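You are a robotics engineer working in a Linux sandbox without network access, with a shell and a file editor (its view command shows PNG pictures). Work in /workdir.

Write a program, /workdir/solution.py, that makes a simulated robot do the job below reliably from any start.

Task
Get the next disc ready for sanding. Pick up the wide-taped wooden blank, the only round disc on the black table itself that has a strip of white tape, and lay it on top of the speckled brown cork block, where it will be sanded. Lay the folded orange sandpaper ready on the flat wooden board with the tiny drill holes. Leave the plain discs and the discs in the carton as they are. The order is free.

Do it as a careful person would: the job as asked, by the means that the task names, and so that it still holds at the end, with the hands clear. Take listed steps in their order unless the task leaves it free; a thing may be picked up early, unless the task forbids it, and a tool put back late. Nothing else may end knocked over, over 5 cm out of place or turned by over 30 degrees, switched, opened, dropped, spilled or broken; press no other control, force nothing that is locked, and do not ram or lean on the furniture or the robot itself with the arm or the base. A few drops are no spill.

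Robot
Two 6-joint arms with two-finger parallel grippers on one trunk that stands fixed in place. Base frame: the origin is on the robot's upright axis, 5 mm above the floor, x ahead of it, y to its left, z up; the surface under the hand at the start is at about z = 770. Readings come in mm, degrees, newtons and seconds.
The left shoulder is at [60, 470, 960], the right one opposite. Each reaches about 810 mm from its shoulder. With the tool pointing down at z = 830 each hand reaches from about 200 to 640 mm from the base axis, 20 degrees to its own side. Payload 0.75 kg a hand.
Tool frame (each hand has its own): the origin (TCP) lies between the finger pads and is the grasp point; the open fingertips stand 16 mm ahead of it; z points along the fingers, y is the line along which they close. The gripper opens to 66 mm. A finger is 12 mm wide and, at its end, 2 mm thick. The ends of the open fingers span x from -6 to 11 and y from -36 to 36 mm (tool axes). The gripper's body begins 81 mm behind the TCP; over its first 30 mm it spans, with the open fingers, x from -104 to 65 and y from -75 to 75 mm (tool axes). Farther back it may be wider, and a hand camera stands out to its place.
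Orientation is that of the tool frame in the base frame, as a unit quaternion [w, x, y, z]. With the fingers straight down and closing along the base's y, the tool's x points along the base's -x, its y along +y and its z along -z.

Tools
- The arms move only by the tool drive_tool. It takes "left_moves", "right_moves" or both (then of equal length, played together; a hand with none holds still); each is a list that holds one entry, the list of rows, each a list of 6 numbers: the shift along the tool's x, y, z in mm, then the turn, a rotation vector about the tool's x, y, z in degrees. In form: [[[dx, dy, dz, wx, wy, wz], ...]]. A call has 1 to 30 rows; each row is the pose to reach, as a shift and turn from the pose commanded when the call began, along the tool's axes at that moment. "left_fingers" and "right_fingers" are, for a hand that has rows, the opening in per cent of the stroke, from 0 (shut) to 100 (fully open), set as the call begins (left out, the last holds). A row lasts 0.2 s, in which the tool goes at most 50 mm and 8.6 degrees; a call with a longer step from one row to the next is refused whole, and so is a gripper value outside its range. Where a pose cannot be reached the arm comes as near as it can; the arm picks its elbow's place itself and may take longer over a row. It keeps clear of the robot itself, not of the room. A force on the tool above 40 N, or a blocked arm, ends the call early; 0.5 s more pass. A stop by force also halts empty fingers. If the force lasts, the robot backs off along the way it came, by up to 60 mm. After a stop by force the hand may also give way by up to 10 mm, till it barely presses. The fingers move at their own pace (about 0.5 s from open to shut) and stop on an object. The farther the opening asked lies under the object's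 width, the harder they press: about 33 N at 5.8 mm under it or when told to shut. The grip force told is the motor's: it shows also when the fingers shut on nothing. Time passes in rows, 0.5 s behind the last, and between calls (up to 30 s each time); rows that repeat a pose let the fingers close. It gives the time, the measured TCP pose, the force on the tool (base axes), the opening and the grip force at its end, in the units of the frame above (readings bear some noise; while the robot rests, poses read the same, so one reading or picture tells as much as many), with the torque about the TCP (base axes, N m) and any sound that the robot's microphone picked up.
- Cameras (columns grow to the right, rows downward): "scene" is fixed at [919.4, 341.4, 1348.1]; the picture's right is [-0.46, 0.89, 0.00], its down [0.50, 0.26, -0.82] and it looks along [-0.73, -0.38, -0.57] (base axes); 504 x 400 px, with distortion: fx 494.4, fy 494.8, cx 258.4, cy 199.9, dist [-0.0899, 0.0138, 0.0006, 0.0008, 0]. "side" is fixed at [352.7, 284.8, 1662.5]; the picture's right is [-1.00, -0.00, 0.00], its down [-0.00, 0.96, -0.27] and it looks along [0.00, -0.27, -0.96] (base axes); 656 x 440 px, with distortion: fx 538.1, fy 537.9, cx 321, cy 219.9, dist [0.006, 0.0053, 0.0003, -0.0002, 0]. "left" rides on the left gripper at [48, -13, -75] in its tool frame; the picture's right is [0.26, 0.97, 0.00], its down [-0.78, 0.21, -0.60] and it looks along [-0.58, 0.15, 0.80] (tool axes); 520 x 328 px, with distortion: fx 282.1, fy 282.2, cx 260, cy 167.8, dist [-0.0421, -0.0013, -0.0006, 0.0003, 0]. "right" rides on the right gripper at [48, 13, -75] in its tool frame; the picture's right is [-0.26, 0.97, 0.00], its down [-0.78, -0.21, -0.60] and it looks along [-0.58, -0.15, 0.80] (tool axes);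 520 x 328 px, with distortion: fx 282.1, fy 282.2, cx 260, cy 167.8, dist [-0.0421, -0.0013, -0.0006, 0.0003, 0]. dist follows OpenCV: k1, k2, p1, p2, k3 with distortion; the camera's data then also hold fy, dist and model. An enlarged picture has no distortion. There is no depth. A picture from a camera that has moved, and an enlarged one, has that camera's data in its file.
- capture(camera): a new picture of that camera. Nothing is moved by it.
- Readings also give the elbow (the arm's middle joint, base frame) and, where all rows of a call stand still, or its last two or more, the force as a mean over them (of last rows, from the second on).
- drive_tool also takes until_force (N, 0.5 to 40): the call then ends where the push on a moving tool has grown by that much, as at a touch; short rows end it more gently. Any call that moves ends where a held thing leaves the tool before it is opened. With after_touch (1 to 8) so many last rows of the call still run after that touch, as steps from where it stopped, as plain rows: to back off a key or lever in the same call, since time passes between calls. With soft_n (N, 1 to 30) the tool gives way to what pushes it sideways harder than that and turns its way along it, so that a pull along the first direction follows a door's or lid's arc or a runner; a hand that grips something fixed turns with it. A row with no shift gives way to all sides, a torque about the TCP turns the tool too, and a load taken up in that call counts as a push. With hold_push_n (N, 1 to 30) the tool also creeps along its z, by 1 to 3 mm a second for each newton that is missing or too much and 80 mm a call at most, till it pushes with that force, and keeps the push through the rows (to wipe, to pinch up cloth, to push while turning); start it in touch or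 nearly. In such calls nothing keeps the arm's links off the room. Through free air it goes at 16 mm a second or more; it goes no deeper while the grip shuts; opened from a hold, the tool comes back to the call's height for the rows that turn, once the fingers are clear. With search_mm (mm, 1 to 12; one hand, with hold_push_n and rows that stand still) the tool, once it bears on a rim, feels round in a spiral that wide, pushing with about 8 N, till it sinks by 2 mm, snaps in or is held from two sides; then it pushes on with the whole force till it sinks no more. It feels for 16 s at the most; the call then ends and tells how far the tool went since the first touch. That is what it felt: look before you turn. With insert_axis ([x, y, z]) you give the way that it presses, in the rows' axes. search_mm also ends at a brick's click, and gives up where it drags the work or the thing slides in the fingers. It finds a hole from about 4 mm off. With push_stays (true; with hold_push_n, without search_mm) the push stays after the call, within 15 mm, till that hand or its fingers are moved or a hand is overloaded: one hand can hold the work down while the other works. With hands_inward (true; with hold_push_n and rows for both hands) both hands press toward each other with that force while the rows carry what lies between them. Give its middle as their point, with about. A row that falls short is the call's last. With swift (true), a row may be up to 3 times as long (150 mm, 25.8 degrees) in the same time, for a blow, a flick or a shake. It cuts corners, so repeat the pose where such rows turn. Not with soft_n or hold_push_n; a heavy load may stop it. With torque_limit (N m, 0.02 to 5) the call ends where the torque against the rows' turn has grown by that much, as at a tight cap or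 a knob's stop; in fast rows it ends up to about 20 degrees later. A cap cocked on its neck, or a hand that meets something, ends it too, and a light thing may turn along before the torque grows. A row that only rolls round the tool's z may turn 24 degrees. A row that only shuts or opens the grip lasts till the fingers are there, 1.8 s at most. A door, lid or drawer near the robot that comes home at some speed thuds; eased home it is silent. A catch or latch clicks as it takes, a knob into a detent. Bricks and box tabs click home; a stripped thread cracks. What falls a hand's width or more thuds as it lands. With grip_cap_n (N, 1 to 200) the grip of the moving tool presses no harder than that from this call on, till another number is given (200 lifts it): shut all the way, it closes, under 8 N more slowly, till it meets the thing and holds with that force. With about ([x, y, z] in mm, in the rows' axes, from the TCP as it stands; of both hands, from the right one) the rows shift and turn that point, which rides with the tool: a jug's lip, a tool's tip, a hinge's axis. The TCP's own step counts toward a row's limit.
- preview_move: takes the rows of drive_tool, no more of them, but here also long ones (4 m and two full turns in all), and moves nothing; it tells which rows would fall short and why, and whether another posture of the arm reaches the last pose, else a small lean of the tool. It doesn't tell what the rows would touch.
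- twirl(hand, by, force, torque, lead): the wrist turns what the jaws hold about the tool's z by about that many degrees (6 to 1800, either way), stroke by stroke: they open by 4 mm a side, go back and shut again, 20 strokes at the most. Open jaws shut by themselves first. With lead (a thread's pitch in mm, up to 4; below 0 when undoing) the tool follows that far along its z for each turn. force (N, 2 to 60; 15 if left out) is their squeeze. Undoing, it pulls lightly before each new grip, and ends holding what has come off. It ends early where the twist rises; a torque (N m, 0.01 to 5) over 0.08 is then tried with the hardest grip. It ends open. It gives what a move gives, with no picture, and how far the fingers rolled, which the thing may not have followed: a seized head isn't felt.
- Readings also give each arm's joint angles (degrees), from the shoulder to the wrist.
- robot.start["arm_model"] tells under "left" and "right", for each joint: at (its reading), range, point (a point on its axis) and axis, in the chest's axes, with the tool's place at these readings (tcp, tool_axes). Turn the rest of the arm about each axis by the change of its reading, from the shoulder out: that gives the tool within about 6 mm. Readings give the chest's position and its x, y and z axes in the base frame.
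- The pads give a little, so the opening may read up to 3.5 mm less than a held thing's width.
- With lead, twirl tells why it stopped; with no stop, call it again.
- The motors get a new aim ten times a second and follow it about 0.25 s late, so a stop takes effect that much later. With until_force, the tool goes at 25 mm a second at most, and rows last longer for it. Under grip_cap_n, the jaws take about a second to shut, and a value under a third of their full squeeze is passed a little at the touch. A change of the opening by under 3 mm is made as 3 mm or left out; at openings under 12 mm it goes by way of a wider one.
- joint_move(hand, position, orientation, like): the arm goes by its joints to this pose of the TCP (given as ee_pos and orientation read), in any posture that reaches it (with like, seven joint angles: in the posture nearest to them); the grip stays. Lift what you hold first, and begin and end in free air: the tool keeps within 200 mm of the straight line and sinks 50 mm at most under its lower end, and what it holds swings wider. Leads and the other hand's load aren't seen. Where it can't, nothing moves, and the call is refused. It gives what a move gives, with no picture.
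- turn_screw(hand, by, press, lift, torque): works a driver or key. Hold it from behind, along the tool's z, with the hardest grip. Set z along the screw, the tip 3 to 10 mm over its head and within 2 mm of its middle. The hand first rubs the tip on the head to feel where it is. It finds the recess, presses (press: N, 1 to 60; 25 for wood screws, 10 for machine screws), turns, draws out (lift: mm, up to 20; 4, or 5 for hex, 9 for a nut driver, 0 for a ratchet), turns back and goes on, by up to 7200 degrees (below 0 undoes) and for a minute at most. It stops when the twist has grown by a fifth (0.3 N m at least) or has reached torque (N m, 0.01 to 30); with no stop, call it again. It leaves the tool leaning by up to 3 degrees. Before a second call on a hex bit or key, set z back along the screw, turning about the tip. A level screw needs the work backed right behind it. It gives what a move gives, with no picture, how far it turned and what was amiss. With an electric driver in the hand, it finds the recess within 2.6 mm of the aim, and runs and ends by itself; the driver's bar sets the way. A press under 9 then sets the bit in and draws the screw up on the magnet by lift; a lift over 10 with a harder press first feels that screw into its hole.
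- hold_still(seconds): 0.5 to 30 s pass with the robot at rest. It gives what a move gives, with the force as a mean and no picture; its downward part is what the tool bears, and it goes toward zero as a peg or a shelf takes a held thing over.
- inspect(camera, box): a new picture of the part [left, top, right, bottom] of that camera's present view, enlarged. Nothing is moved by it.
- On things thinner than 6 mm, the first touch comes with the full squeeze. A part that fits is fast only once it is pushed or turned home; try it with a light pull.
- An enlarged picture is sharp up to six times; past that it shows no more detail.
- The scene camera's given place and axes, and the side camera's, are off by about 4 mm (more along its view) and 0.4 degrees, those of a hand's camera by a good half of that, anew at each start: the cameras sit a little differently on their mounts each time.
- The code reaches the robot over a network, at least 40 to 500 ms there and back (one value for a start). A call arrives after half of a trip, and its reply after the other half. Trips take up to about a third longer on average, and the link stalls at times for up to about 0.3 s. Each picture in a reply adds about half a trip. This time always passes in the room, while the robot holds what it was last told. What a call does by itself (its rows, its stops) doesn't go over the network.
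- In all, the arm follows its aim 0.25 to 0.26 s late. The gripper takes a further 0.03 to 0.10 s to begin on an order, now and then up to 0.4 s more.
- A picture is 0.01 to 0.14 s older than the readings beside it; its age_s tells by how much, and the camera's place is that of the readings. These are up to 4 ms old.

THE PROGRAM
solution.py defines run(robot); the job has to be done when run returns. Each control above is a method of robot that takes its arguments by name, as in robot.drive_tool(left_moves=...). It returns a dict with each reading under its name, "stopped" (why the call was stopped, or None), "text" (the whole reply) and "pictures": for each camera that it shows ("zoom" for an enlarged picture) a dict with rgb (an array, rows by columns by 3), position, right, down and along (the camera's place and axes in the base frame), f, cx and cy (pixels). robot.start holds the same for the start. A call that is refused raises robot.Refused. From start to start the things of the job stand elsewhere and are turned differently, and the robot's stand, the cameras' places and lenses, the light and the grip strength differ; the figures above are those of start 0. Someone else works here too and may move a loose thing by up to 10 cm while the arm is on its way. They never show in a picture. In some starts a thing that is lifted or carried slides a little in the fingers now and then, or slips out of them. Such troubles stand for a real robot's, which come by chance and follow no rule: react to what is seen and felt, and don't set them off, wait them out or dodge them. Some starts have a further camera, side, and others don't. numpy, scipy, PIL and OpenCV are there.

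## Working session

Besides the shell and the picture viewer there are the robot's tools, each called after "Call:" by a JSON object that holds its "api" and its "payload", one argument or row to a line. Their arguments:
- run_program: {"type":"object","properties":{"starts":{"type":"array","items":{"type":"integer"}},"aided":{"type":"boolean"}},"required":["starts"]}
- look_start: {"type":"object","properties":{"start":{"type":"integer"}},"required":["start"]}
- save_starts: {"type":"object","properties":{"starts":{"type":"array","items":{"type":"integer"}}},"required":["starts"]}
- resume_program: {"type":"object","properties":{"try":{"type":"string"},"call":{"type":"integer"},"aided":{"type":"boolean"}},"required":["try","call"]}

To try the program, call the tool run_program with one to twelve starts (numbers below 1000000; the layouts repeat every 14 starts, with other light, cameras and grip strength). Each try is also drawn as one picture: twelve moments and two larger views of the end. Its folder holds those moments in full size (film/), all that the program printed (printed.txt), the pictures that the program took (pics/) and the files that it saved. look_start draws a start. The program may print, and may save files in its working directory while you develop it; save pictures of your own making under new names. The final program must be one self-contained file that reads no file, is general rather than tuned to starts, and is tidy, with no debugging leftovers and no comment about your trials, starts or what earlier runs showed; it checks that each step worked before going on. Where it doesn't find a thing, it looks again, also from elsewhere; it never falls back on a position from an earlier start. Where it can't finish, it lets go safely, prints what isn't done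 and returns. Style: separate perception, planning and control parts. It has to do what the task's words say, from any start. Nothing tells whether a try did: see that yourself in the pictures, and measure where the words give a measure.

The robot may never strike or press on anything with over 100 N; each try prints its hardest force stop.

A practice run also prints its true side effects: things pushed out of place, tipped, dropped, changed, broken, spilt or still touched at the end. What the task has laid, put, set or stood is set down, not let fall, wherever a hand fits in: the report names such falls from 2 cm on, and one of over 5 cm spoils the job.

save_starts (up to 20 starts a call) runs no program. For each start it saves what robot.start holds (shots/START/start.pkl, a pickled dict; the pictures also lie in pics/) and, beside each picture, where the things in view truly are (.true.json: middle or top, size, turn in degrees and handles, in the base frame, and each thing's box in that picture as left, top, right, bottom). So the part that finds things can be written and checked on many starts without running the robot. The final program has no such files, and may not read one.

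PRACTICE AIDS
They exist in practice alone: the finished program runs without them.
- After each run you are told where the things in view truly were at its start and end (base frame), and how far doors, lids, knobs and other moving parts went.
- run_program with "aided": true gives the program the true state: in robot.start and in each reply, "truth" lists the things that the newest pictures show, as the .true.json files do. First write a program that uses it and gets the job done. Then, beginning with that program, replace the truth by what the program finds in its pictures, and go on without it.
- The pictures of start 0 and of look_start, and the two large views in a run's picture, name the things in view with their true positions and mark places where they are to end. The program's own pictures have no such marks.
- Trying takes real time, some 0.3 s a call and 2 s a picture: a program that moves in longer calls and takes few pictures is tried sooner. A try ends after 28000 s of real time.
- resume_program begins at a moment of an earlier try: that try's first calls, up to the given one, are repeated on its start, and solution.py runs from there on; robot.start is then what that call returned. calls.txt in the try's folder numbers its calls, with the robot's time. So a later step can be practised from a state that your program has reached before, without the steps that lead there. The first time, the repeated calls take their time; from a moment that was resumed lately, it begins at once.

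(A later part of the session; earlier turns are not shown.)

Call:
{"api": "run_program", "payload": {
  "starts": [346142,457260,700006,245782,532839,770518,266099,217548]
}}

```text
start 346142: the program ran to its end; ended at 93 s after 55 calls; force stops 0; side effects: none; picture: runs/023_start346142/film.png
truly, at the start (base frame, mm): wide-taped wooden blank middle [437.0, -64.0, 783.0], turned -85.0 degrees; sanding block middle [452.0, 195.0, 797.0], turned -29.0 degrees; folded sandpaper middle [604.0, -137.0, 792.0], its own corners [[565.0, -121.0, 782.0], [568.0, -129.0, 813.0], [629.0, -110.0, 813.0], [627.0, -102.0, 782.0]], 53% lying open; scrap backing board top [353.0, -110.0, 800.0], turned -76.0 degrees; scrap backing board middle [353.0, -110.0, 791.0], turned -76.0 degrees; white tape strip middle [552.0, -315.0, 863.0], turned -17.0 degrees; wooden key fob middle [522.0, -342.0, 847.0], turned -68.0 degrees; narrow-taped wooden blank middle [556.0, -323.0, 859.0], turned -83.0 degrees; wooden blank middle [550.0, -285.0, 836.0], turned 14.0 degrees; wooden blank middle [538.0, -287.0, 827.0], turned 101.0 degrees; white tape strip middle [434.0, -62.0, 785.0], turned -81.0 degrees; wooden blank middle [515.0, -293.0, 802.0], turned 88.0 degrees; wooden blank middle [564.0, -334.0, 853.0], turned -45.0 degrees; wooden blank middle [572.0, -327.0, 854.0], turned -12.0 degrees; shrink-wrapped fob pack middle [516.0, -342.0, 814.0], turned -83.0 degrees; wooden blank middle [600.0, -296.0, 857.0], turned 125.0 degrees
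truly, at the end (base frame, mm): wide-taped wooden blank middle [456.0, 195.0, 813.0], turned -72.0 degrees; sanding block middle [453.0, 195.0, 797.0], turned -29.0 degrees; folded sandpaper middle [353.0, -111.0, 810.0], its own corners [[329.0, -78.0, 800.0], [326.0, -86.0, 831.0], [388.0, -102.0, 831.0], [390.0, -94.0, 800.0]], 53% lying open; scrap backing board top [353.0, -110.0, 800.0], turned -76.0 degrees; drill battery middle [300.0, 407.0, 818.0], turned -85.0 degrees; black cash book cover middle [367.0, 439.0, 789.0], turned to -0.0 degrees (shut 0.0, open 175.0); black cash book middle [367.0, 437.0, 786.0], turned -85.0 degrees; drill trigger middle [423.0, 415.0, 819.0], slid to -0.0 (shut 0.0, open 8.0); cordless drill middle [396.0, 384.0, 821.0], turned -85.0 degrees; drill direction switch middle [438.0, 395.0, 822.0], slid to 3.0 (shut -3.0, open 3.0); drill torque collar middle [471.0, 436.0, 819.0], turned to 288.0 degrees (shut 0.0, open 288.0); chuck sleeve middle [474.0, 467.0, 819.0], turned to 0.0 degrees (shut 0.0, open 180.0); drill chuck middle [474.0, 471.0, 819.0], turned to 0.0 degrees (shut 0.0, open 360.0); patterned exercise book cover middle [443.0, 441.0, 793.0], turned to -0.0 degrees (shut 0.0, open 175.0); patterned exercise book middle [443.0, 440.0, 791.0], turned -82.0 degrees; stapled order booklet middle [452.0, 413.0, 783.0], turned -79.0 degrees
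truly, parts that move: black cash book cover turns from 0 (shut) to 175 (open) degrees: -0 at the start, -0 to -0 on the way, -0 at the end; drill trigger slides from 0 (shut) to 8 (open) mm: -0 at the start, -0 to -0 on the way, -0 at the end; drill direction switch slides from -3 (shut) to 3 (open) mm: 3 at the start, 3 to 3 on the way, 3 at the end; drill torque collar turns from 0 (shut) to 288 (open) degrees: 288 at the start, 288 to 288 on the way, 288 at the end; chuck sleeve turns from 0 (shut) to 180 (open) degrees: 0 at the start, 0 to 0 on the way, 0 at the end; patterned exercise book cover turns from 0 (shut) to 175 (open) degrees: -0 at the start, -0 to -0 on the way, -0 at the end; drill speed slider slides from 0 (shut) to 10 (open) mm: 0 at the start, 0 to 0 on the way, 0 at the end; drill chuck turns from 0 (shut) to 360 (open) degrees: 0 at the start, 0 to 0 on the way, 0 at the end
Done: the taped disc lies on the cork block and the sandpaper on the drilled board.

start 457260: the program ran to its end; ended at 159 s after 75 calls; force stops 0; side effects: none; picture: runs/023_start457260/film.png
truly, at the start (base frame, mm): wide-taped wooden blank middle [437.0, -64.0, 783.0], turned -85.0 degrees; sanding block middle [452.0, 195.0, 797.0], turned -29.0 degrees; folded sandpaper middle [604.0, -137.0, 792.0], its own corners [[565.0, -121.0, 782.0], [568.0, -129.0, 813.0], [629.0, -110.0, 813.0], [627.0, -102.0, 782.0]], 53% lying open; scrap backing board top [353.0, -110.0, 800.0], turned -76.0 degrees; scrap backing board middle [353.0, -110.0, 791.0], turned -76.0 degrees; white tape strip middle [434.0, -62.0, 785.0], turned -81.0 degrees; white tape strip middle [552.0, -315.0, 863.0], turned -17.0 degrees; wooden key fob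 middle [522.0, -342.0, 847.0], turned -68.0 degrees; wooden blank middle [550.0, -285.0, 836.0], turned 14.0 degrees; narrow-taped wooden blank middle [556.0, -323.0, 859.0], turned -83.0 degrees; shrink-wrapped fob pack middle [516.0, -342.0, 814.0], turned -83.0 degrees; wooden blank middle [564.0, -334.0, 853.0], turned -45.0 degrees; wooden blank middle [572.0, -327.0, 854.0], turned -12.0 degrees; wooden blank middle [600.0, -296.0, 857.0], turned 125.0 degrees; wooden blank middle [583.0, -312.0, 842.0], turned -26.0 degrees; wooden blank middle [584.0, -327.0, 853.0], turned 53.0 degrees
truly, at the end (base frame, mm): wide-taped wooden blank middle [451.0, 196.0, 813.0], turned -65.0 degrees; sanding block middle [452.0, 195.0, 797.0], turned -29.0 degrees; folded sandpaper middle [352.0, -110.0, 810.0], its own corners [[328.0, -77.0, 800.0], [326.0, -85.0, 831.0], [388.0, -101.0, 831.0], [390.0, -93.0, 800.0]], 53% lying open; scrap backing board top [353.0, -110.0, 800.0], turned -76.0 degrees; drill battery middle [300.0, 407.0, 818.0], turned -85.0 degrees; black cash book cover middle [367.0, 439.0, 789.0], turned to -0.0 degrees (shut 0.0, open 175.0); black cash book middle [367.0, 437.0, 786.0], turned -85.0 degrees; drill trigger middle [423.0, 415.0, 819.0], slid to -0.0 (shut 0.0, open 8.0); cordless drill middle [396.0, 384.0, 821.0], turned -85.0 degrees; drill direction switch middle [438.0, 395.0, 822.0], slid to 3.0 (shut -3.0, open 3.0); drill torque collar middle [471.0, 436.0, 819.0], turned to 288.0 degrees (shut 0.0, open 288.0); patterned exercise book cover middle [443.0, 441.0, 793.0], turned to -0.0 degrees (shut 0.0, open 175.0); patterned exercise book middle [443.0, 440.0, 791.0], turned -82.0 degrees; stapled order booklet middle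 [452.0, 413.0, 783.0], turned -79.0 degrees; drill speed slider middle [499.0, 397.0, 819.0], slid to 0.0 (shut 0.0, open 10.0); wooden key fob middle [522.0, -342.0, 847.0], turned -68.0 degrees
truly, parts that move: black cash book cover turns from 0 (shut) to 175 (open) degrees: -0 at the start, -0 to -0 on the way, -0 at the end; drill trigger slides from 0 (shut) to 8 (open) mm: -0 at the start, -0 to -0 on the way, -0 at the end; drill direction switch slides from -3 (shut) to 3 (open) mm: 3 at the start, 3 to 3 on the way, 3 at the end; drill torque collar turns from 0 (shut) to 288 (open) degrees: 288 at the start, 288 to 288 on the way, 288 at the end; patterned exercise book cover turns from 0 (shut) to 175 (open) degrees: -0 at the start, -0 to -0 on the way, -0 at the end; drill speed slider slides from 0 (shut) to 10 (open) mm: 0 at the start, 0 to 0 on the way, 0 at the end
Done: the taped disc lies on the cork block and the sandpaper on the drilled board.

start 700006: the program ran to its end; ended at 150 s after 91 calls; force stops 0; side effects: none; picture: runs/023_start700006/film.png
truly, at the start (base frame, mm): wide-taped wooden blank middle [437.0, -64.0, 783.0], turned -85.0 degrees; sanding block middle [452.0, 195.0, 797.0], turned -29.0 degrees; folded sandpaper middle [604.0, -137.0, 792.0], its own corners [[565.0, -121.0, 782.0], [568.0, -129.0, 813.0], [629.0, -110.0, 813.0], [627.0, -102.0, 782.0]], 53% lying open; scrap backing board top [353.0, -110.0, 800.0], turned -76.0 degrees; scrap backing board middle [353.0, -110.0, 791.0], turned -76.0 degrees; white tape strip middle [434.0, -62.0, 785.0], turned -81.0 degrees; cordless drill middle [396.0, 384.0, 821.0], turned -85.0 degrees; sanded wooden disc middle [563.0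, 115.0, 790.0], turned -85.0 degrees; drill battery middle [300.0, 407.0, 818.0], turned -85.0 degrees; sanded wooden disc middle [557.0, 101.0, 783.0], turned -85.0 degrees; drill direction switch middle [438.0, 395.0, 822.0], slid to 3.0 (shut -3.0, open 3.0); sanded wooden disc middle [569.0, 134.0, 786.0], turned -85.0 degrees; sanded wooden disc middle [564.0, 84.0, 787.0], turned -85.0 degrees; sanded wooden disc middle [579.0, 108.0, 793.0], turned -85.0 degrees; wooden blank middle [538.0, -287.0, 827.0], turned 101.0 degrees; wooden blank middle [550.0, -285.0, 836.0], turned 14.0 degrees
truly, at the end (base frame, mm): wide-taped wooden blank middle [465.0, 192.0, 813.0], turned -71.0 degrees; sanding block middle [466.0, 193.0, 797.0], turned -29.0 degrees; folded sandpaper middle [353.0, -113.0, 810.0], its own corners [[332.0, -148.0, 800.0], [340.0, -147.0, 831.0], [331.0, -84.0, 831.0], [323.0, -85.0, 800.0]], 52% lying open; scrap backing board top [353.0, -110.0, 800.0], turned -76.0 degrees; drill battery middle [300.0, 407.0, 818.0], turned -85.0 degrees; black cash book cover middle [367.0, 439.0, 789.0], turned to -0.0 degrees (shut 0.0, open 175.0); black cash book middle [367.0, 437.0, 786.0], turned -85.0 degrees; drill trigger middle [423.0, 415.0, 819.0], slid to -0.0 (shut 0.0, open 8.0); cordless drill middle [396.0, 384.0, 821.0], turned -85.0 degrees; drill direction switch middle [438.0, 395.0, 822.0], slid to 3.0 (shut -3.0, open 3.0); drill torque collar middle [471.0, 436.0, 819.0], turned to 288.0 degrees (shut 0.0, open 288.0); chuck sleeve middle [474.0, 467.0, 819.0], turned to 0.0 degrees (shut 0.0, open 180.0); patterned exercise book cover middle [443.0, 441.0, 793.0], turned to -0.0 degrees (shut 0.0, open 175.0); patterned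 exercise book middle [443.0, 440.0, 791.0], turned -82.0 degrees; stapled order booklet middle [452.0, 413.0, 783.0], turned -79.0 degrees; wooden key fob middle [522.0, -342.0, 847.0], turned -68.0 degrees
truly, parts that move: drill direction switch slides from -3 (shut) to 3 (open) mm: 3 at the start, 3 to 3 on the way, 3 at the end; black cash book cover turns from 0 (shut) to 175 (open) degrees: -0 at the start, -0 to -0 on the way, -0 at the end; drill trigger slides from 0 (shut) to 8 (open) mm: -0 at the start, -0 to -0 on the way, -0 at the end; drill torque collar turns from 0 (shut) to 288 (open) degrees: 288 at the start, 288 to 288 on the way, 288 at the end; chuck sleeve turns from 0 (shut) to 180 (open) degrees: 0 at the start, 0 to 0 on the way, 0 at the end; patterned exercise book cover turns from 0 (shut) to 175 (open) degrees: -0 at the start, -0 to -0 on the way, -0 at the end; drill speed slider slides from 0 (shut) to 10 (open) mm: 0 at the start, 0 to 0 on the way, 0 at the end
Setback: things are not as surveyed at the sandpaper.
Setback: a move ended early: stopped in row 19 (left hand): the held thing left the tool; the commanded pose is now the measured one.
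Done: the taped disc lies on the cork block and the sandpaper on the drilled board.

start 245782: the program ran to its end; ended at 79 s after 53 calls; force stops 0; side effects: none; picture: runs/023_start245782/film.png
truly, at the start (base frame, mm): wide-taped wooden blank middle [417.0, -3.0, 779.0], turned -84.0 degrees; sanding block middle [414.0, 136.0, 793.0], turned -155.0 degrees; folded sandpaper middle [584.0, -72.0, 788.0], its own corners [[546.0, -57.0, 778.0], [549.0, -65.0, 809.0], [609.0, -45.0, 809.0], [607.0, -37.0, 778.0]], 53% lying open; scrap backing board top [428.0, -121.0, 796.0], turned 90.0 degrees; scrap backing board middle [428.0, -121.0, 787.0], turned 90.0 degrees; white tape strip middle [537.0, -252.0, 858.0], turned -16.0 degrees; wooden key fob middle [508.0, -279.0, 842.0], turned -67.0 degrees; wooden blank middle [534.0, -222.0, 832.0], turned 15.0 degrees; white tape strip middle [413.0, -2.0, 781.0], turned -80.0 degrees; narrow-taped wooden blank middle [541.0, -259.0, 855.0], turned -82.0 degrees; shrink-wrapped fob pack middle [502.0, -280.0, 810.0], turned -81.0 degrees; wooden blank middle [549.0, -270.0, 849.0], turned -44.0 degrees; wooden blank middle [557.0, -263.0, 850.0], turned -11.0 degrees; sanded wooden disc middle [538.0, 178.0, 786.0], turned -84.0 degrees; sanded wooden disc middle [533.0, 164.0, 779.0], turned -84.0 degrees; sanded wooden disc middle [540.0, 148.0, 782.0], turned -84.0 degrees
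truly, at the end (base frame, mm): wide-taped wooden blank middle [417.0, 136.0, 809.0], turned -88.0 degrees; sanding block middle [417.0, 136.0, 793.0], turned -155.0 degrees; folded sandpaper middle [429.0, -121.0, 806.0], its own corners [[390.0, -108.0, 796.0], [393.0, -116.0, 827.0], [453.0, -94.0, 827.0], [450.0, -86.0, 796.0]], 53% lying open; scrap backing board top [428.0, -121.0, 796.0], turned 90.0 degrees; drill battery middle [269.0, 464.0, 813.0], turned -84.0 degrees; cordless drill middle [365.0, 444.0, 817.0], turned -84.0 degrees; drill trigger middle [391.0, 475.0, 814.0], slid to -0.0 (shut 0.0, open 8.0); black cash book cover middle [335.0, 498.0, 785.0], turned to -0.0 degrees (shut 0.0, open 175.0); black cash book middle [335.0, 496.0, 782.0], turned -83.0 degrees; drill torque collar middle [439.0, 497.0, 815.0], turned to 288.0 degrees (shut 0.0, open 288.0); chuck sleeve middle [441.0, 528.0, 815.0], turned to 0.0 degrees (shut 0.0, open 180.0); patterned exercise book cover middle [410.0, 502.0, 789.0], turned to -0.0 degrees (shut 0.0, open 175.0); patterned exercise book middle [410.0, 500.0, 787.0], turned -81.0 degrees; drill speed slider middle [468.0, 458.0, 815.0], slid to 0.0 (shut 0.0, open 10.0); stapled order booklet middle [420.0, 474.0, 778.0], turned -77.0 degrees; paper receipt middle [489.0, 515.0, 790.0], its own corners [[461.0, 555.0, 789.0], [470.0, 470.0, 789.0], [516.0, 475.0, 789.0], [507.0, 560.0, 789.0]], 100% lying open
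truly, parts that move: drill trigger slides from 0 (shut) to 8 (open) mm: -0 at the start, -0 to -0 on the way, -0 at the end; black cash book cover turns from 0 (shut) to 175 (open) degrees: -0 at the start, -0 to -0 on the way, -0 at the end; drill direction switch slides from -3 (shut) to 3 (open) mm: 3 at the start, 3 to 3 on the way, 3 at the end; drill torque collar turns from 0 (shut) to 288 (open) degrees: 288 at the start, 288 to 288 on the way, 288 at the end; chuck sleeve turns from 0 (shut) to 180 (open) degrees: 0 at the start, 0 to 0 on the way, 0 at the end; patterned exercise book cover turns from 0 (shut) to 175 (open) degrees: -0 at the start, -0 to -0 on the way, -0 at the end; drill speed slider slides from 0 (shut) to 10 (open) mm: 0 at the start, 0 to 0 on the way, 0 at the end
Done: the taped disc lies on the cork block and the sandpaper on the drilled board.

start 532839: the program ran to its end; ended at 87 s after 54 calls; force stops 0; side effects: none; picture: runs/023_start532839/film.png
truly, at the start (base frame, mm): wide-taped wooden blank middle [353.0, 16.0, 778.0], turned -89.0 degrees; sanding block middle [278.0, 253.0, 791.0], turned -108.0 degrees; folded sandpaper middle [514.0, -68.0, 786.0], its own corners [[477.0, -49.0, 776.0], [479.0, -57.0, 808.0], [541.0, -43.0, 808.0], [540.0, -35.0, 776.0]], 53% lying open; scrap backing board top [296.0, -147.0, 794.0], turned 100.0 degrees; white tape strip middle [451.0, -243.0, 857.0], turned -21.0 degrees; scrap backing board middle [296.0, -147.0, 785.0], turned 100.0 degrees; wooden blank middle [451.0, -212.0, 831.0], turned 10.0 degrees; narrow-taped wooden blank middle [455.0, -250.0, 853.0], turned -87.0 degrees; wooden key fob middle [420.0, -267.0, 841.0], turned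 -72.0 degrees; wooden blank middle [461.0, -262.0, 848.0], turned -49.0 degrees; wooden blank middle [470.0, -255.0, 848.0], turned -16.0 degrees; wooden blank middle [461.0, -223.0, 819.0], turned 5.0 degrees; wooden blank middle [500.0, -227.0, 852.0], turned 121.0 degrees; wooden blank middle [482.0, -241.0, 836.0], turned -30.0 degrees; wooden blank middle [483.0, -256.0, 847.0], turned 49.0 degrees; wooden blank middle [493.0, -247.0, 849.0], turned -12.0 degrees
truly, at the end (base frame, mm): wide-taped wooden blank middle [286.0, 254.0, 808.0], turned -92.0 degrees; sanding block middle [284.0, 252.0, 791.0], turned -108.0 degrees; folded sandpaper middle [297.0, -147.0, 804.0], its own corners [[270.0, -116.0, 794.0], [268.0, -125.0, 826.0], [332.0, -135.0, 826.0], [333.0, -126.0, 794.0]], 53% lying open; scrap backing board top [296.0, -147.0, 794.0], turned 100.0 degrees; drill battery middle [247.0, 495.0, 812.0], turned -89.0 degrees; cordless drill middle [342.0, 466.0, 815.0], turned -89.0 degrees; drill trigger middle [370.0, 495.0, 813.0], slid to -0.0 (shut 0.0, open 8.0); drill direction switch middle [384.0, 473.0, 816.0], slid to 3.0 (shut -3.0, open 3.0); black cash book cover middle [316.0, 522.0, 784.0], turned to -0.0 degrees (shut 0.0, open 175.0); black cash book middle [316.0, 521.0, 781.0], turned -88.0 degrees; drill torque collar middle [420.0, 513.0, 814.0], turned to 288.0 degrees (shut 0.0, open 288.0); chuck sleeve middle [425.0, 543.0, 814.0], turned to 0.0 degrees (shut 0.0, open 180.0); patterned exercise book cover middle [392.0, 519.0, 788.0], turned to -0.0 degrees (shut 0.0, open 175.0); patterned exercise book middle [392.0, 518.0, 785.0], turned -86.0 degrees; drill speed slider middle [445.0, 471.0, 814.0], slid to 0.0 (shut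 0.0, open 10.0); stapled order booklet middle [399.0, 491.0, 777.0], turned -83.0 degrees
truly, parts that move: drill trigger slides from 0 (shut) to 8 (open) mm: -0 at the start, -0 to -0 on the way, -0 at the end; black cash book cover turns from 0 (shut) to 175 (open) degrees: -0 at the start, -0 to -0 on the way, -0 at the end; drill torque collar turns from 0 (shut) to 288 (open) degrees: 288 at the start, 288 to 288 on the way, 288 at the end; chuck sleeve turns from 0 (shut) to 180 (open) degrees: 0 at the start, 0 to 0 on the way, 0 at the end; patterned exercise book cover turns from 0 (shut) to 175 (open) degrees: -0 at the start, -0 to -0 on the way, -0 at the end; drill speed slider slides from 0 (shut) to 10 (open) mm: 0 at the start, 0 to 0 on the way, 0 at the end; drill direction switch slides from -3 (shut) to 3 (open) mm: 3 at the start, 3 to 3 on the way, 3 at the end
Done: the taped disc lies on the cork block and the sandpaper on the drilled board.

start 770518: the program ran to its end; ended at 92 s after 53 calls; force stops 0; side effects: none; picture: runs/023_start770518/film.png
truly, at the start (base frame, mm): wide-taped wooden blank middle [384.0, 13.0, 771.0], turned -92.0 degrees; sanding block middle [403.0, 264.0, 785.0], turned -33.0 degrees; folded sandpaper middle [540.0, -79.0, 780.0], its own corners [[504.0, -59.0, 770.0], [506.0, -67.0, 801.0], [569.0, -57.0, 801.0], [567.0, -48.0, 770.0]], 53% lying open; scrap backing board top [406.0, -96.0, 788.0], turned 73.0 degrees; white tape strip middle [468.0, -251.0, 851.0], turned -24.0 degrees; scrap backing board middle [406.0, -96.0, 779.0], turned 73.0 degrees; wooden blank middle [469.0, -221.0, 824.0], turned 7.0 degrees; narrow-taped wooden blank middle [471.0, -259.0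, 847.0], turned -90.0 degrees; wooden key fob middle [435.0, -273.0, 835.0], turned -75.0 degrees; wooden blank middle [477.0, -270.0, 841.0], turned -52.0 degrees; wooden blank middle [486.0, -264.0, 842.0], turned -19.0 degrees; sanded wooden disc middle [530.0, 175.0, 778.0], turned -92.0 degrees; wooden blank middle [479.0, -232.0, 813.0], turned 2.0 degrees; sanded wooden disc middle [523.0, 161.0, 771.0], turned -92.0 degrees; wooden blank middle [517.0, -238.0, 845.0], turned 118.0 degrees; sanded wooden disc middle [539.0, 193.0, 774.0], turned -92.0 degrees
truly, at the end (base frame, mm): wide-taped wooden blank middle [407.0, 264.0, 801.0], turned -96.0 degrees; sanding block middle [403.0, 264.0, 785.0], turned -33.0 degrees; folded sandpaper middle [410.0, -94.0, 798.0], its own corners [[386.0, -61.0, 788.0], [384.0, -69.0, 819.0], [445.0, -86.0, 819.0], [448.0, -78.0, 788.0]], 53% lying open; scrap backing board top [406.0, -96.0, 788.0], turned 73.0 degrees; drill battery middle [305.0, 497.0, 806.0], turned -92.0 degrees; cordless drill middle [397.0, 462.0, 809.0], turned -92.0 degrees; black cash book cover middle [375.0, 520.0, 777.0], turned to -0.0 degrees (shut 0.0, open 175.0); black cash book middle [375.0, 519.0, 774.0], turned -92.0 degrees; patterned exercise book cover middle [450.0, 513.0, 781.0], turned to -0.0 degrees (shut 0.0, open 175.0); patterned exercise book middle [450.0, 512.0, 779.0], turned -89.0 degrees; chuck sleeve middle [485.0, 535.0, 807.0], turned to 0.0 degrees (shut 0.0, open 180.0); wooden key fob middle [435.0, -273.0, 835.0], turned -75.0 degrees; stapled order booklet middle [456.0, 485.0, 771.0], turned -86.0 degrees; white tape strip middle [404.0, 266.0, 803.0], turned -92.0 degrees; narrow-taped wooden blank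 middle [471.0, -259.0, 847.0], turned -90.0 degrees; wooden blank middle [477.0, -270.0, 841.0], turned -52.0 degrees
truly, parts that move: drill trigger slides from 0 (shut) to 8 (open) mm: -0 at the start, -0 to -0 on the way, -0 at the end; black cash book cover turns from 0 (shut) to 175 (open) degrees: -0 at the start, -0 to -0 on the way, -0 at the end; drill direction switch slides from -3 (shut) to 3 (open) mm: 3 at the start, 3 to 3 on the way, 3 at the end; drill torque collar turns from 0 (shut) to 288 (open) degrees: 288 at the start, 288 to 288 on the way, 288 at the end; patterned exercise book cover turns from 0 (shut) to 175 (open) degrees: -0 at the start, -0 to -0 on the way, -0 at the end; chuck sleeve turns from 0 (shut) to 180 (open) degrees: 0 at the start, 0 to 0 on the way, 0 at the end
Done: the taped disc lies on the cork block and the sandpaper on the drilled board.

start 266099: the program ran to its end; ended at 108 s after 53 calls; force stops 0; side effects: none; picture: runs/023_start266099/film.png
truly, at the start (base frame, mm): wide-taped wooden blank middle [409.0, 27.0, 767.0], turned -96.0 degrees; sanding block middle [306.0, 34.0, 781.0], turned -25.0 degrees; folded sandpaper middle [559.0, -75.0, 776.0], its own corners [[524.0, -52.0, 766.0], [525.0, -61.0, 797.0], [589.0, -54.0, 797.0], [588.0, -45.0, 766.0]], 53% lying open; scrap backing board top [311.0, -84.0, 784.0], turned -9.0 degrees; white tape strip middle [475.0, -241.0, 847.0], turned -28.0 degrees; wooden key fob middle [441.0, -261.0, 830.0], turned -79.0 degrees; narrow-taped wooden blank middle [478.0, -249.0, 843.0], turned -93.0 degrees; wooden blank middle [479.0, -211.0, 820.0], turned 3.0 degrees; wooden blank middle [483.0, -261.0, 837.0],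 turned -56.0 degrees; wooden blank middle [492.0, -256.0, 838.0], turned -23.0 degrees; wooden blank middle [487.0, -223.0, 809.0], turned -2.0 degrees; shrink-wrapped fob pack middle [435.0, -261.0, 798.0], turned -93.0 degrees; wooden blank middle [505.0, -258.0, 837.0], turned 42.0 degrees; wooden blank middle [526.0, -231.0, 841.0], turned 114.0 degrees; wooden blank middle [506.0, -243.0, 826.0], turned -37.0 degrees; wooden blank middle [516.0, -251.0, 839.0], turned -19.0 degrees
truly, at the end (base frame, mm): wide-taped wooden blank middle [306.0, 37.0, 797.0], turned -91.0 degrees; sanding block middle [307.0, 39.0, 781.0], turned -24.0 degrees; folded sandpaper middle [310.0, -83.0, 794.0], its own corners [[287.0, -118.0, 784.0], [295.0, -116.0, 814.0], [288.0, -53.0, 814.0], [281.0, -54.0, 784.0]], 53% lying open; scrap backing board top [311.0, -84.0, 784.0], turned -9.0 degrees; drill battery middle [361.0, 515.0, 801.0], turned -96.0 degrees; cordless drill middle [451.0, 475.0, 805.0], turned -96.0 degrees; black cash book cover middle [433.0, 535.0, 773.0], turned to -0.0 degrees (shut 0.0, open 175.0); black cash book middle [433.0, 533.0, 770.0], turned -95.0 degrees; drill trigger middle [483.0, 501.0, 803.0], slid to -0.0 (shut 0.0, open 8.0); wooden key fob middle [441.0, -261.0, 830.0], turned -79.0 degrees; shrink-wrapped fob pack middle [435.0, -261.0, 798.0], turned -93.0 degrees; wooden blank middle [483.0, -261.0, 837.0], turned -56.0 degrees; narrow-taped wooden blank middle [478.0, -249.0, 843.0], turned -93.0 degrees; white tape strip middle [475.0, -241.0, 847.0], turned -28.0 degrees; drill torque collar middle [535.0, 513.0, 803.0], turned to 288.0 degrees (shut 0.0, open 288.0); patterned exercise book cover middle [507.0, 523.0,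 777.0], turned to -0.0 degrees (shut 0.0, open 175.0)
truly, parts that move: black cash book cover turns from 0 (shut) to 175 (open) degrees: -0 at the start, -0 to -0 on the way, -0 at the end; drill trigger slides from 0 (shut) to 8 (open) mm: -0 at the start, -0 to -0 on the way, -0 at the end; drill torque collar turns from 0 (shut) to 288 (open) degrees: 288 at the start, 288 to 288 on the way, 288 at the end; patterned exercise book cover turns from 0 (shut) to 175 (open) degrees: -0 at the start, -0 to -0 on the way, -0 at the end; drill direction switch slides from -3 (shut) to 3 (open) mm: 3 at the start, 3 to 3 on the way, 3 at the end
Done: the taped disc lies on the cork block and the sandpaper on the drilled board.

start 217548: the program ran to its end; ended at 83 s after 53 calls; force stops 0; side effects: none; picture: runs/023_start217548/film.png
truly, at the start (base frame, mm): wide-taped wooden blank middle [367.0, -37.0, 777.0], turned -90.0 degrees; sanding block middle [281.0, 70.0, 791.0], turned 124.0 degrees; folded sandpaper middle [526.0, -124.0, 786.0], its own corners [[490.0, -105.0, 776.0], [491.0, -113.0, 807.0], [554.0, -100.0, 807.0], [552.0, -92.0, 776.0]], 53% lying open; scrap backing board top [403.0, -142.0, 794.0], turned 103.0 degrees; white tape strip middle [460.0, -298.0, 856.0], turned -22.0 degrees; wooden key fob middle [428.0, -321.0, 840.0], turned -73.0 degrees; narrow-taped wooden blank middle [463.0, -305.0, 853.0], turned -88.0 degrees; wooden blank middle [470.0, -317.0, 847.0], turned -50.0 degrees; wooden blank middle [478.0, -310.0, 848.0], turned -17.0 degrees; wooden blank middle [460.0, -267.0, 830.0], turned 9.0 degrees; wooden blank middle [448.0, -268.0, 821.0], turned 96.0 degrees; wooden blank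 middle [491.0, -312.0, 846.0], turned 48.0 degrees; wooden blank middle [501.0, -303.0, 848.0], turned -13.0 degrees; wooden blank middle [509.0, -283.0, 851.0], turned 120.0 degrees; shrink-wrapped fob pack middle [422.0, -321.0, 808.0], turned -88.0 degrees; wooden blank middle [490.0, -297.0, 836.0], turned -31.0 degrees
truly, at the end (base frame, mm): wide-taped wooden blank middle [284.0, 71.0, 807.0], turned -92.0 degrees; sanding block middle [279.0, 70.0, 791.0], turned 124.0 degrees; folded sandpaper middle [401.0, -144.0, 804.0], its own corners [[363.0, -126.0, 794.0], [365.0, -134.0, 825.0], [427.0, -119.0, 825.0], [425.0, -111.0, 794.0]], 53% lying open; scrap backing board top [403.0, -142.0, 794.0], turned 103.0 degrees; drill battery middle [271.0, 444.0, 811.0], turned -90.0 degrees; cordless drill middle [364.0, 413.0, 815.0], turned -90.0 degrees; drill trigger middle [394.0, 441.0, 812.0], slid to -0.0 (shut 0.0, open 8.0); black cash book cover middle [340.0, 470.0, 783.0], turned to -0.0 degrees (shut 0.0, open 175.0); black cash book middle [340.0, 468.0, 780.0], turned -90.0 degrees; drill direction switch middle [407.0, 420.0, 816.0], slid to 3.0 (shut -3.0, open 3.0); drill torque collar middle [444.0, 458.0, 813.0], turned to 288.0 degrees (shut 0.0, open 288.0); chuck sleeve middle [449.0, 489.0, 813.0], turned to 0.0 degrees (shut 0.0, open 180.0); wooden key fob middle [428.0, -321.0, 840.0], turned -73.0 degrees; patterned exercise book cover middle [415.0, 466.0, 787.0], turned to -0.0 degrees (shut 0.0, open 175.0); patterned exercise book middle [416.0, 464.0, 785.0], turned -87.0 degrees; stapled order booklet middle [422.0, 437.0, 776.0], turned -84.0 degrees
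truly, parts that move: drill trigger slides from 0 (shut) to 8 (open) mm: -0 at the start, -0 to -0 on the way, -0 at the end; black cash book cover turns from 0 (shut) to 175 (open) degrees: -0 at the start, -0 to -0 on the way, -0 at the end; drill direction switch slides from -3 (shut) to 3 (open) mm: 3 at the start, 3 to 3 on the way, 3 at the end; drill torque collar turns from 0 (shut) to 288 (open) degrees: 288 at the start, 288 to 288 on the way, 288 at the end; chuck sleeve turns from 0 (shut) to 180 (open) degrees: 0 at the start, 0 to 0 on the way, 0 at the end; patterned exercise book cover turns from 0 (shut) to 175 (open) degrees: -0 at the start, -0 to -0 on the way, -0 at the end; drill chuck turns from 0 (shut) to 360 (open) degrees: 0 at the start, 0 to 0 on the way, 0 at the end
Done: the taped disc lies on the cork block and the sandpaper on the drilled board.
```

```bash
cd /workdir/runs && python3 -c "
import cv2,numpy as np
cv2.imwrite('/tmp/fc.png',np.vstack([cv2.imread(f'023_start{s}/film.png')[:600] for s in (457260,700006)]))
"
```

```text
(no output)
```

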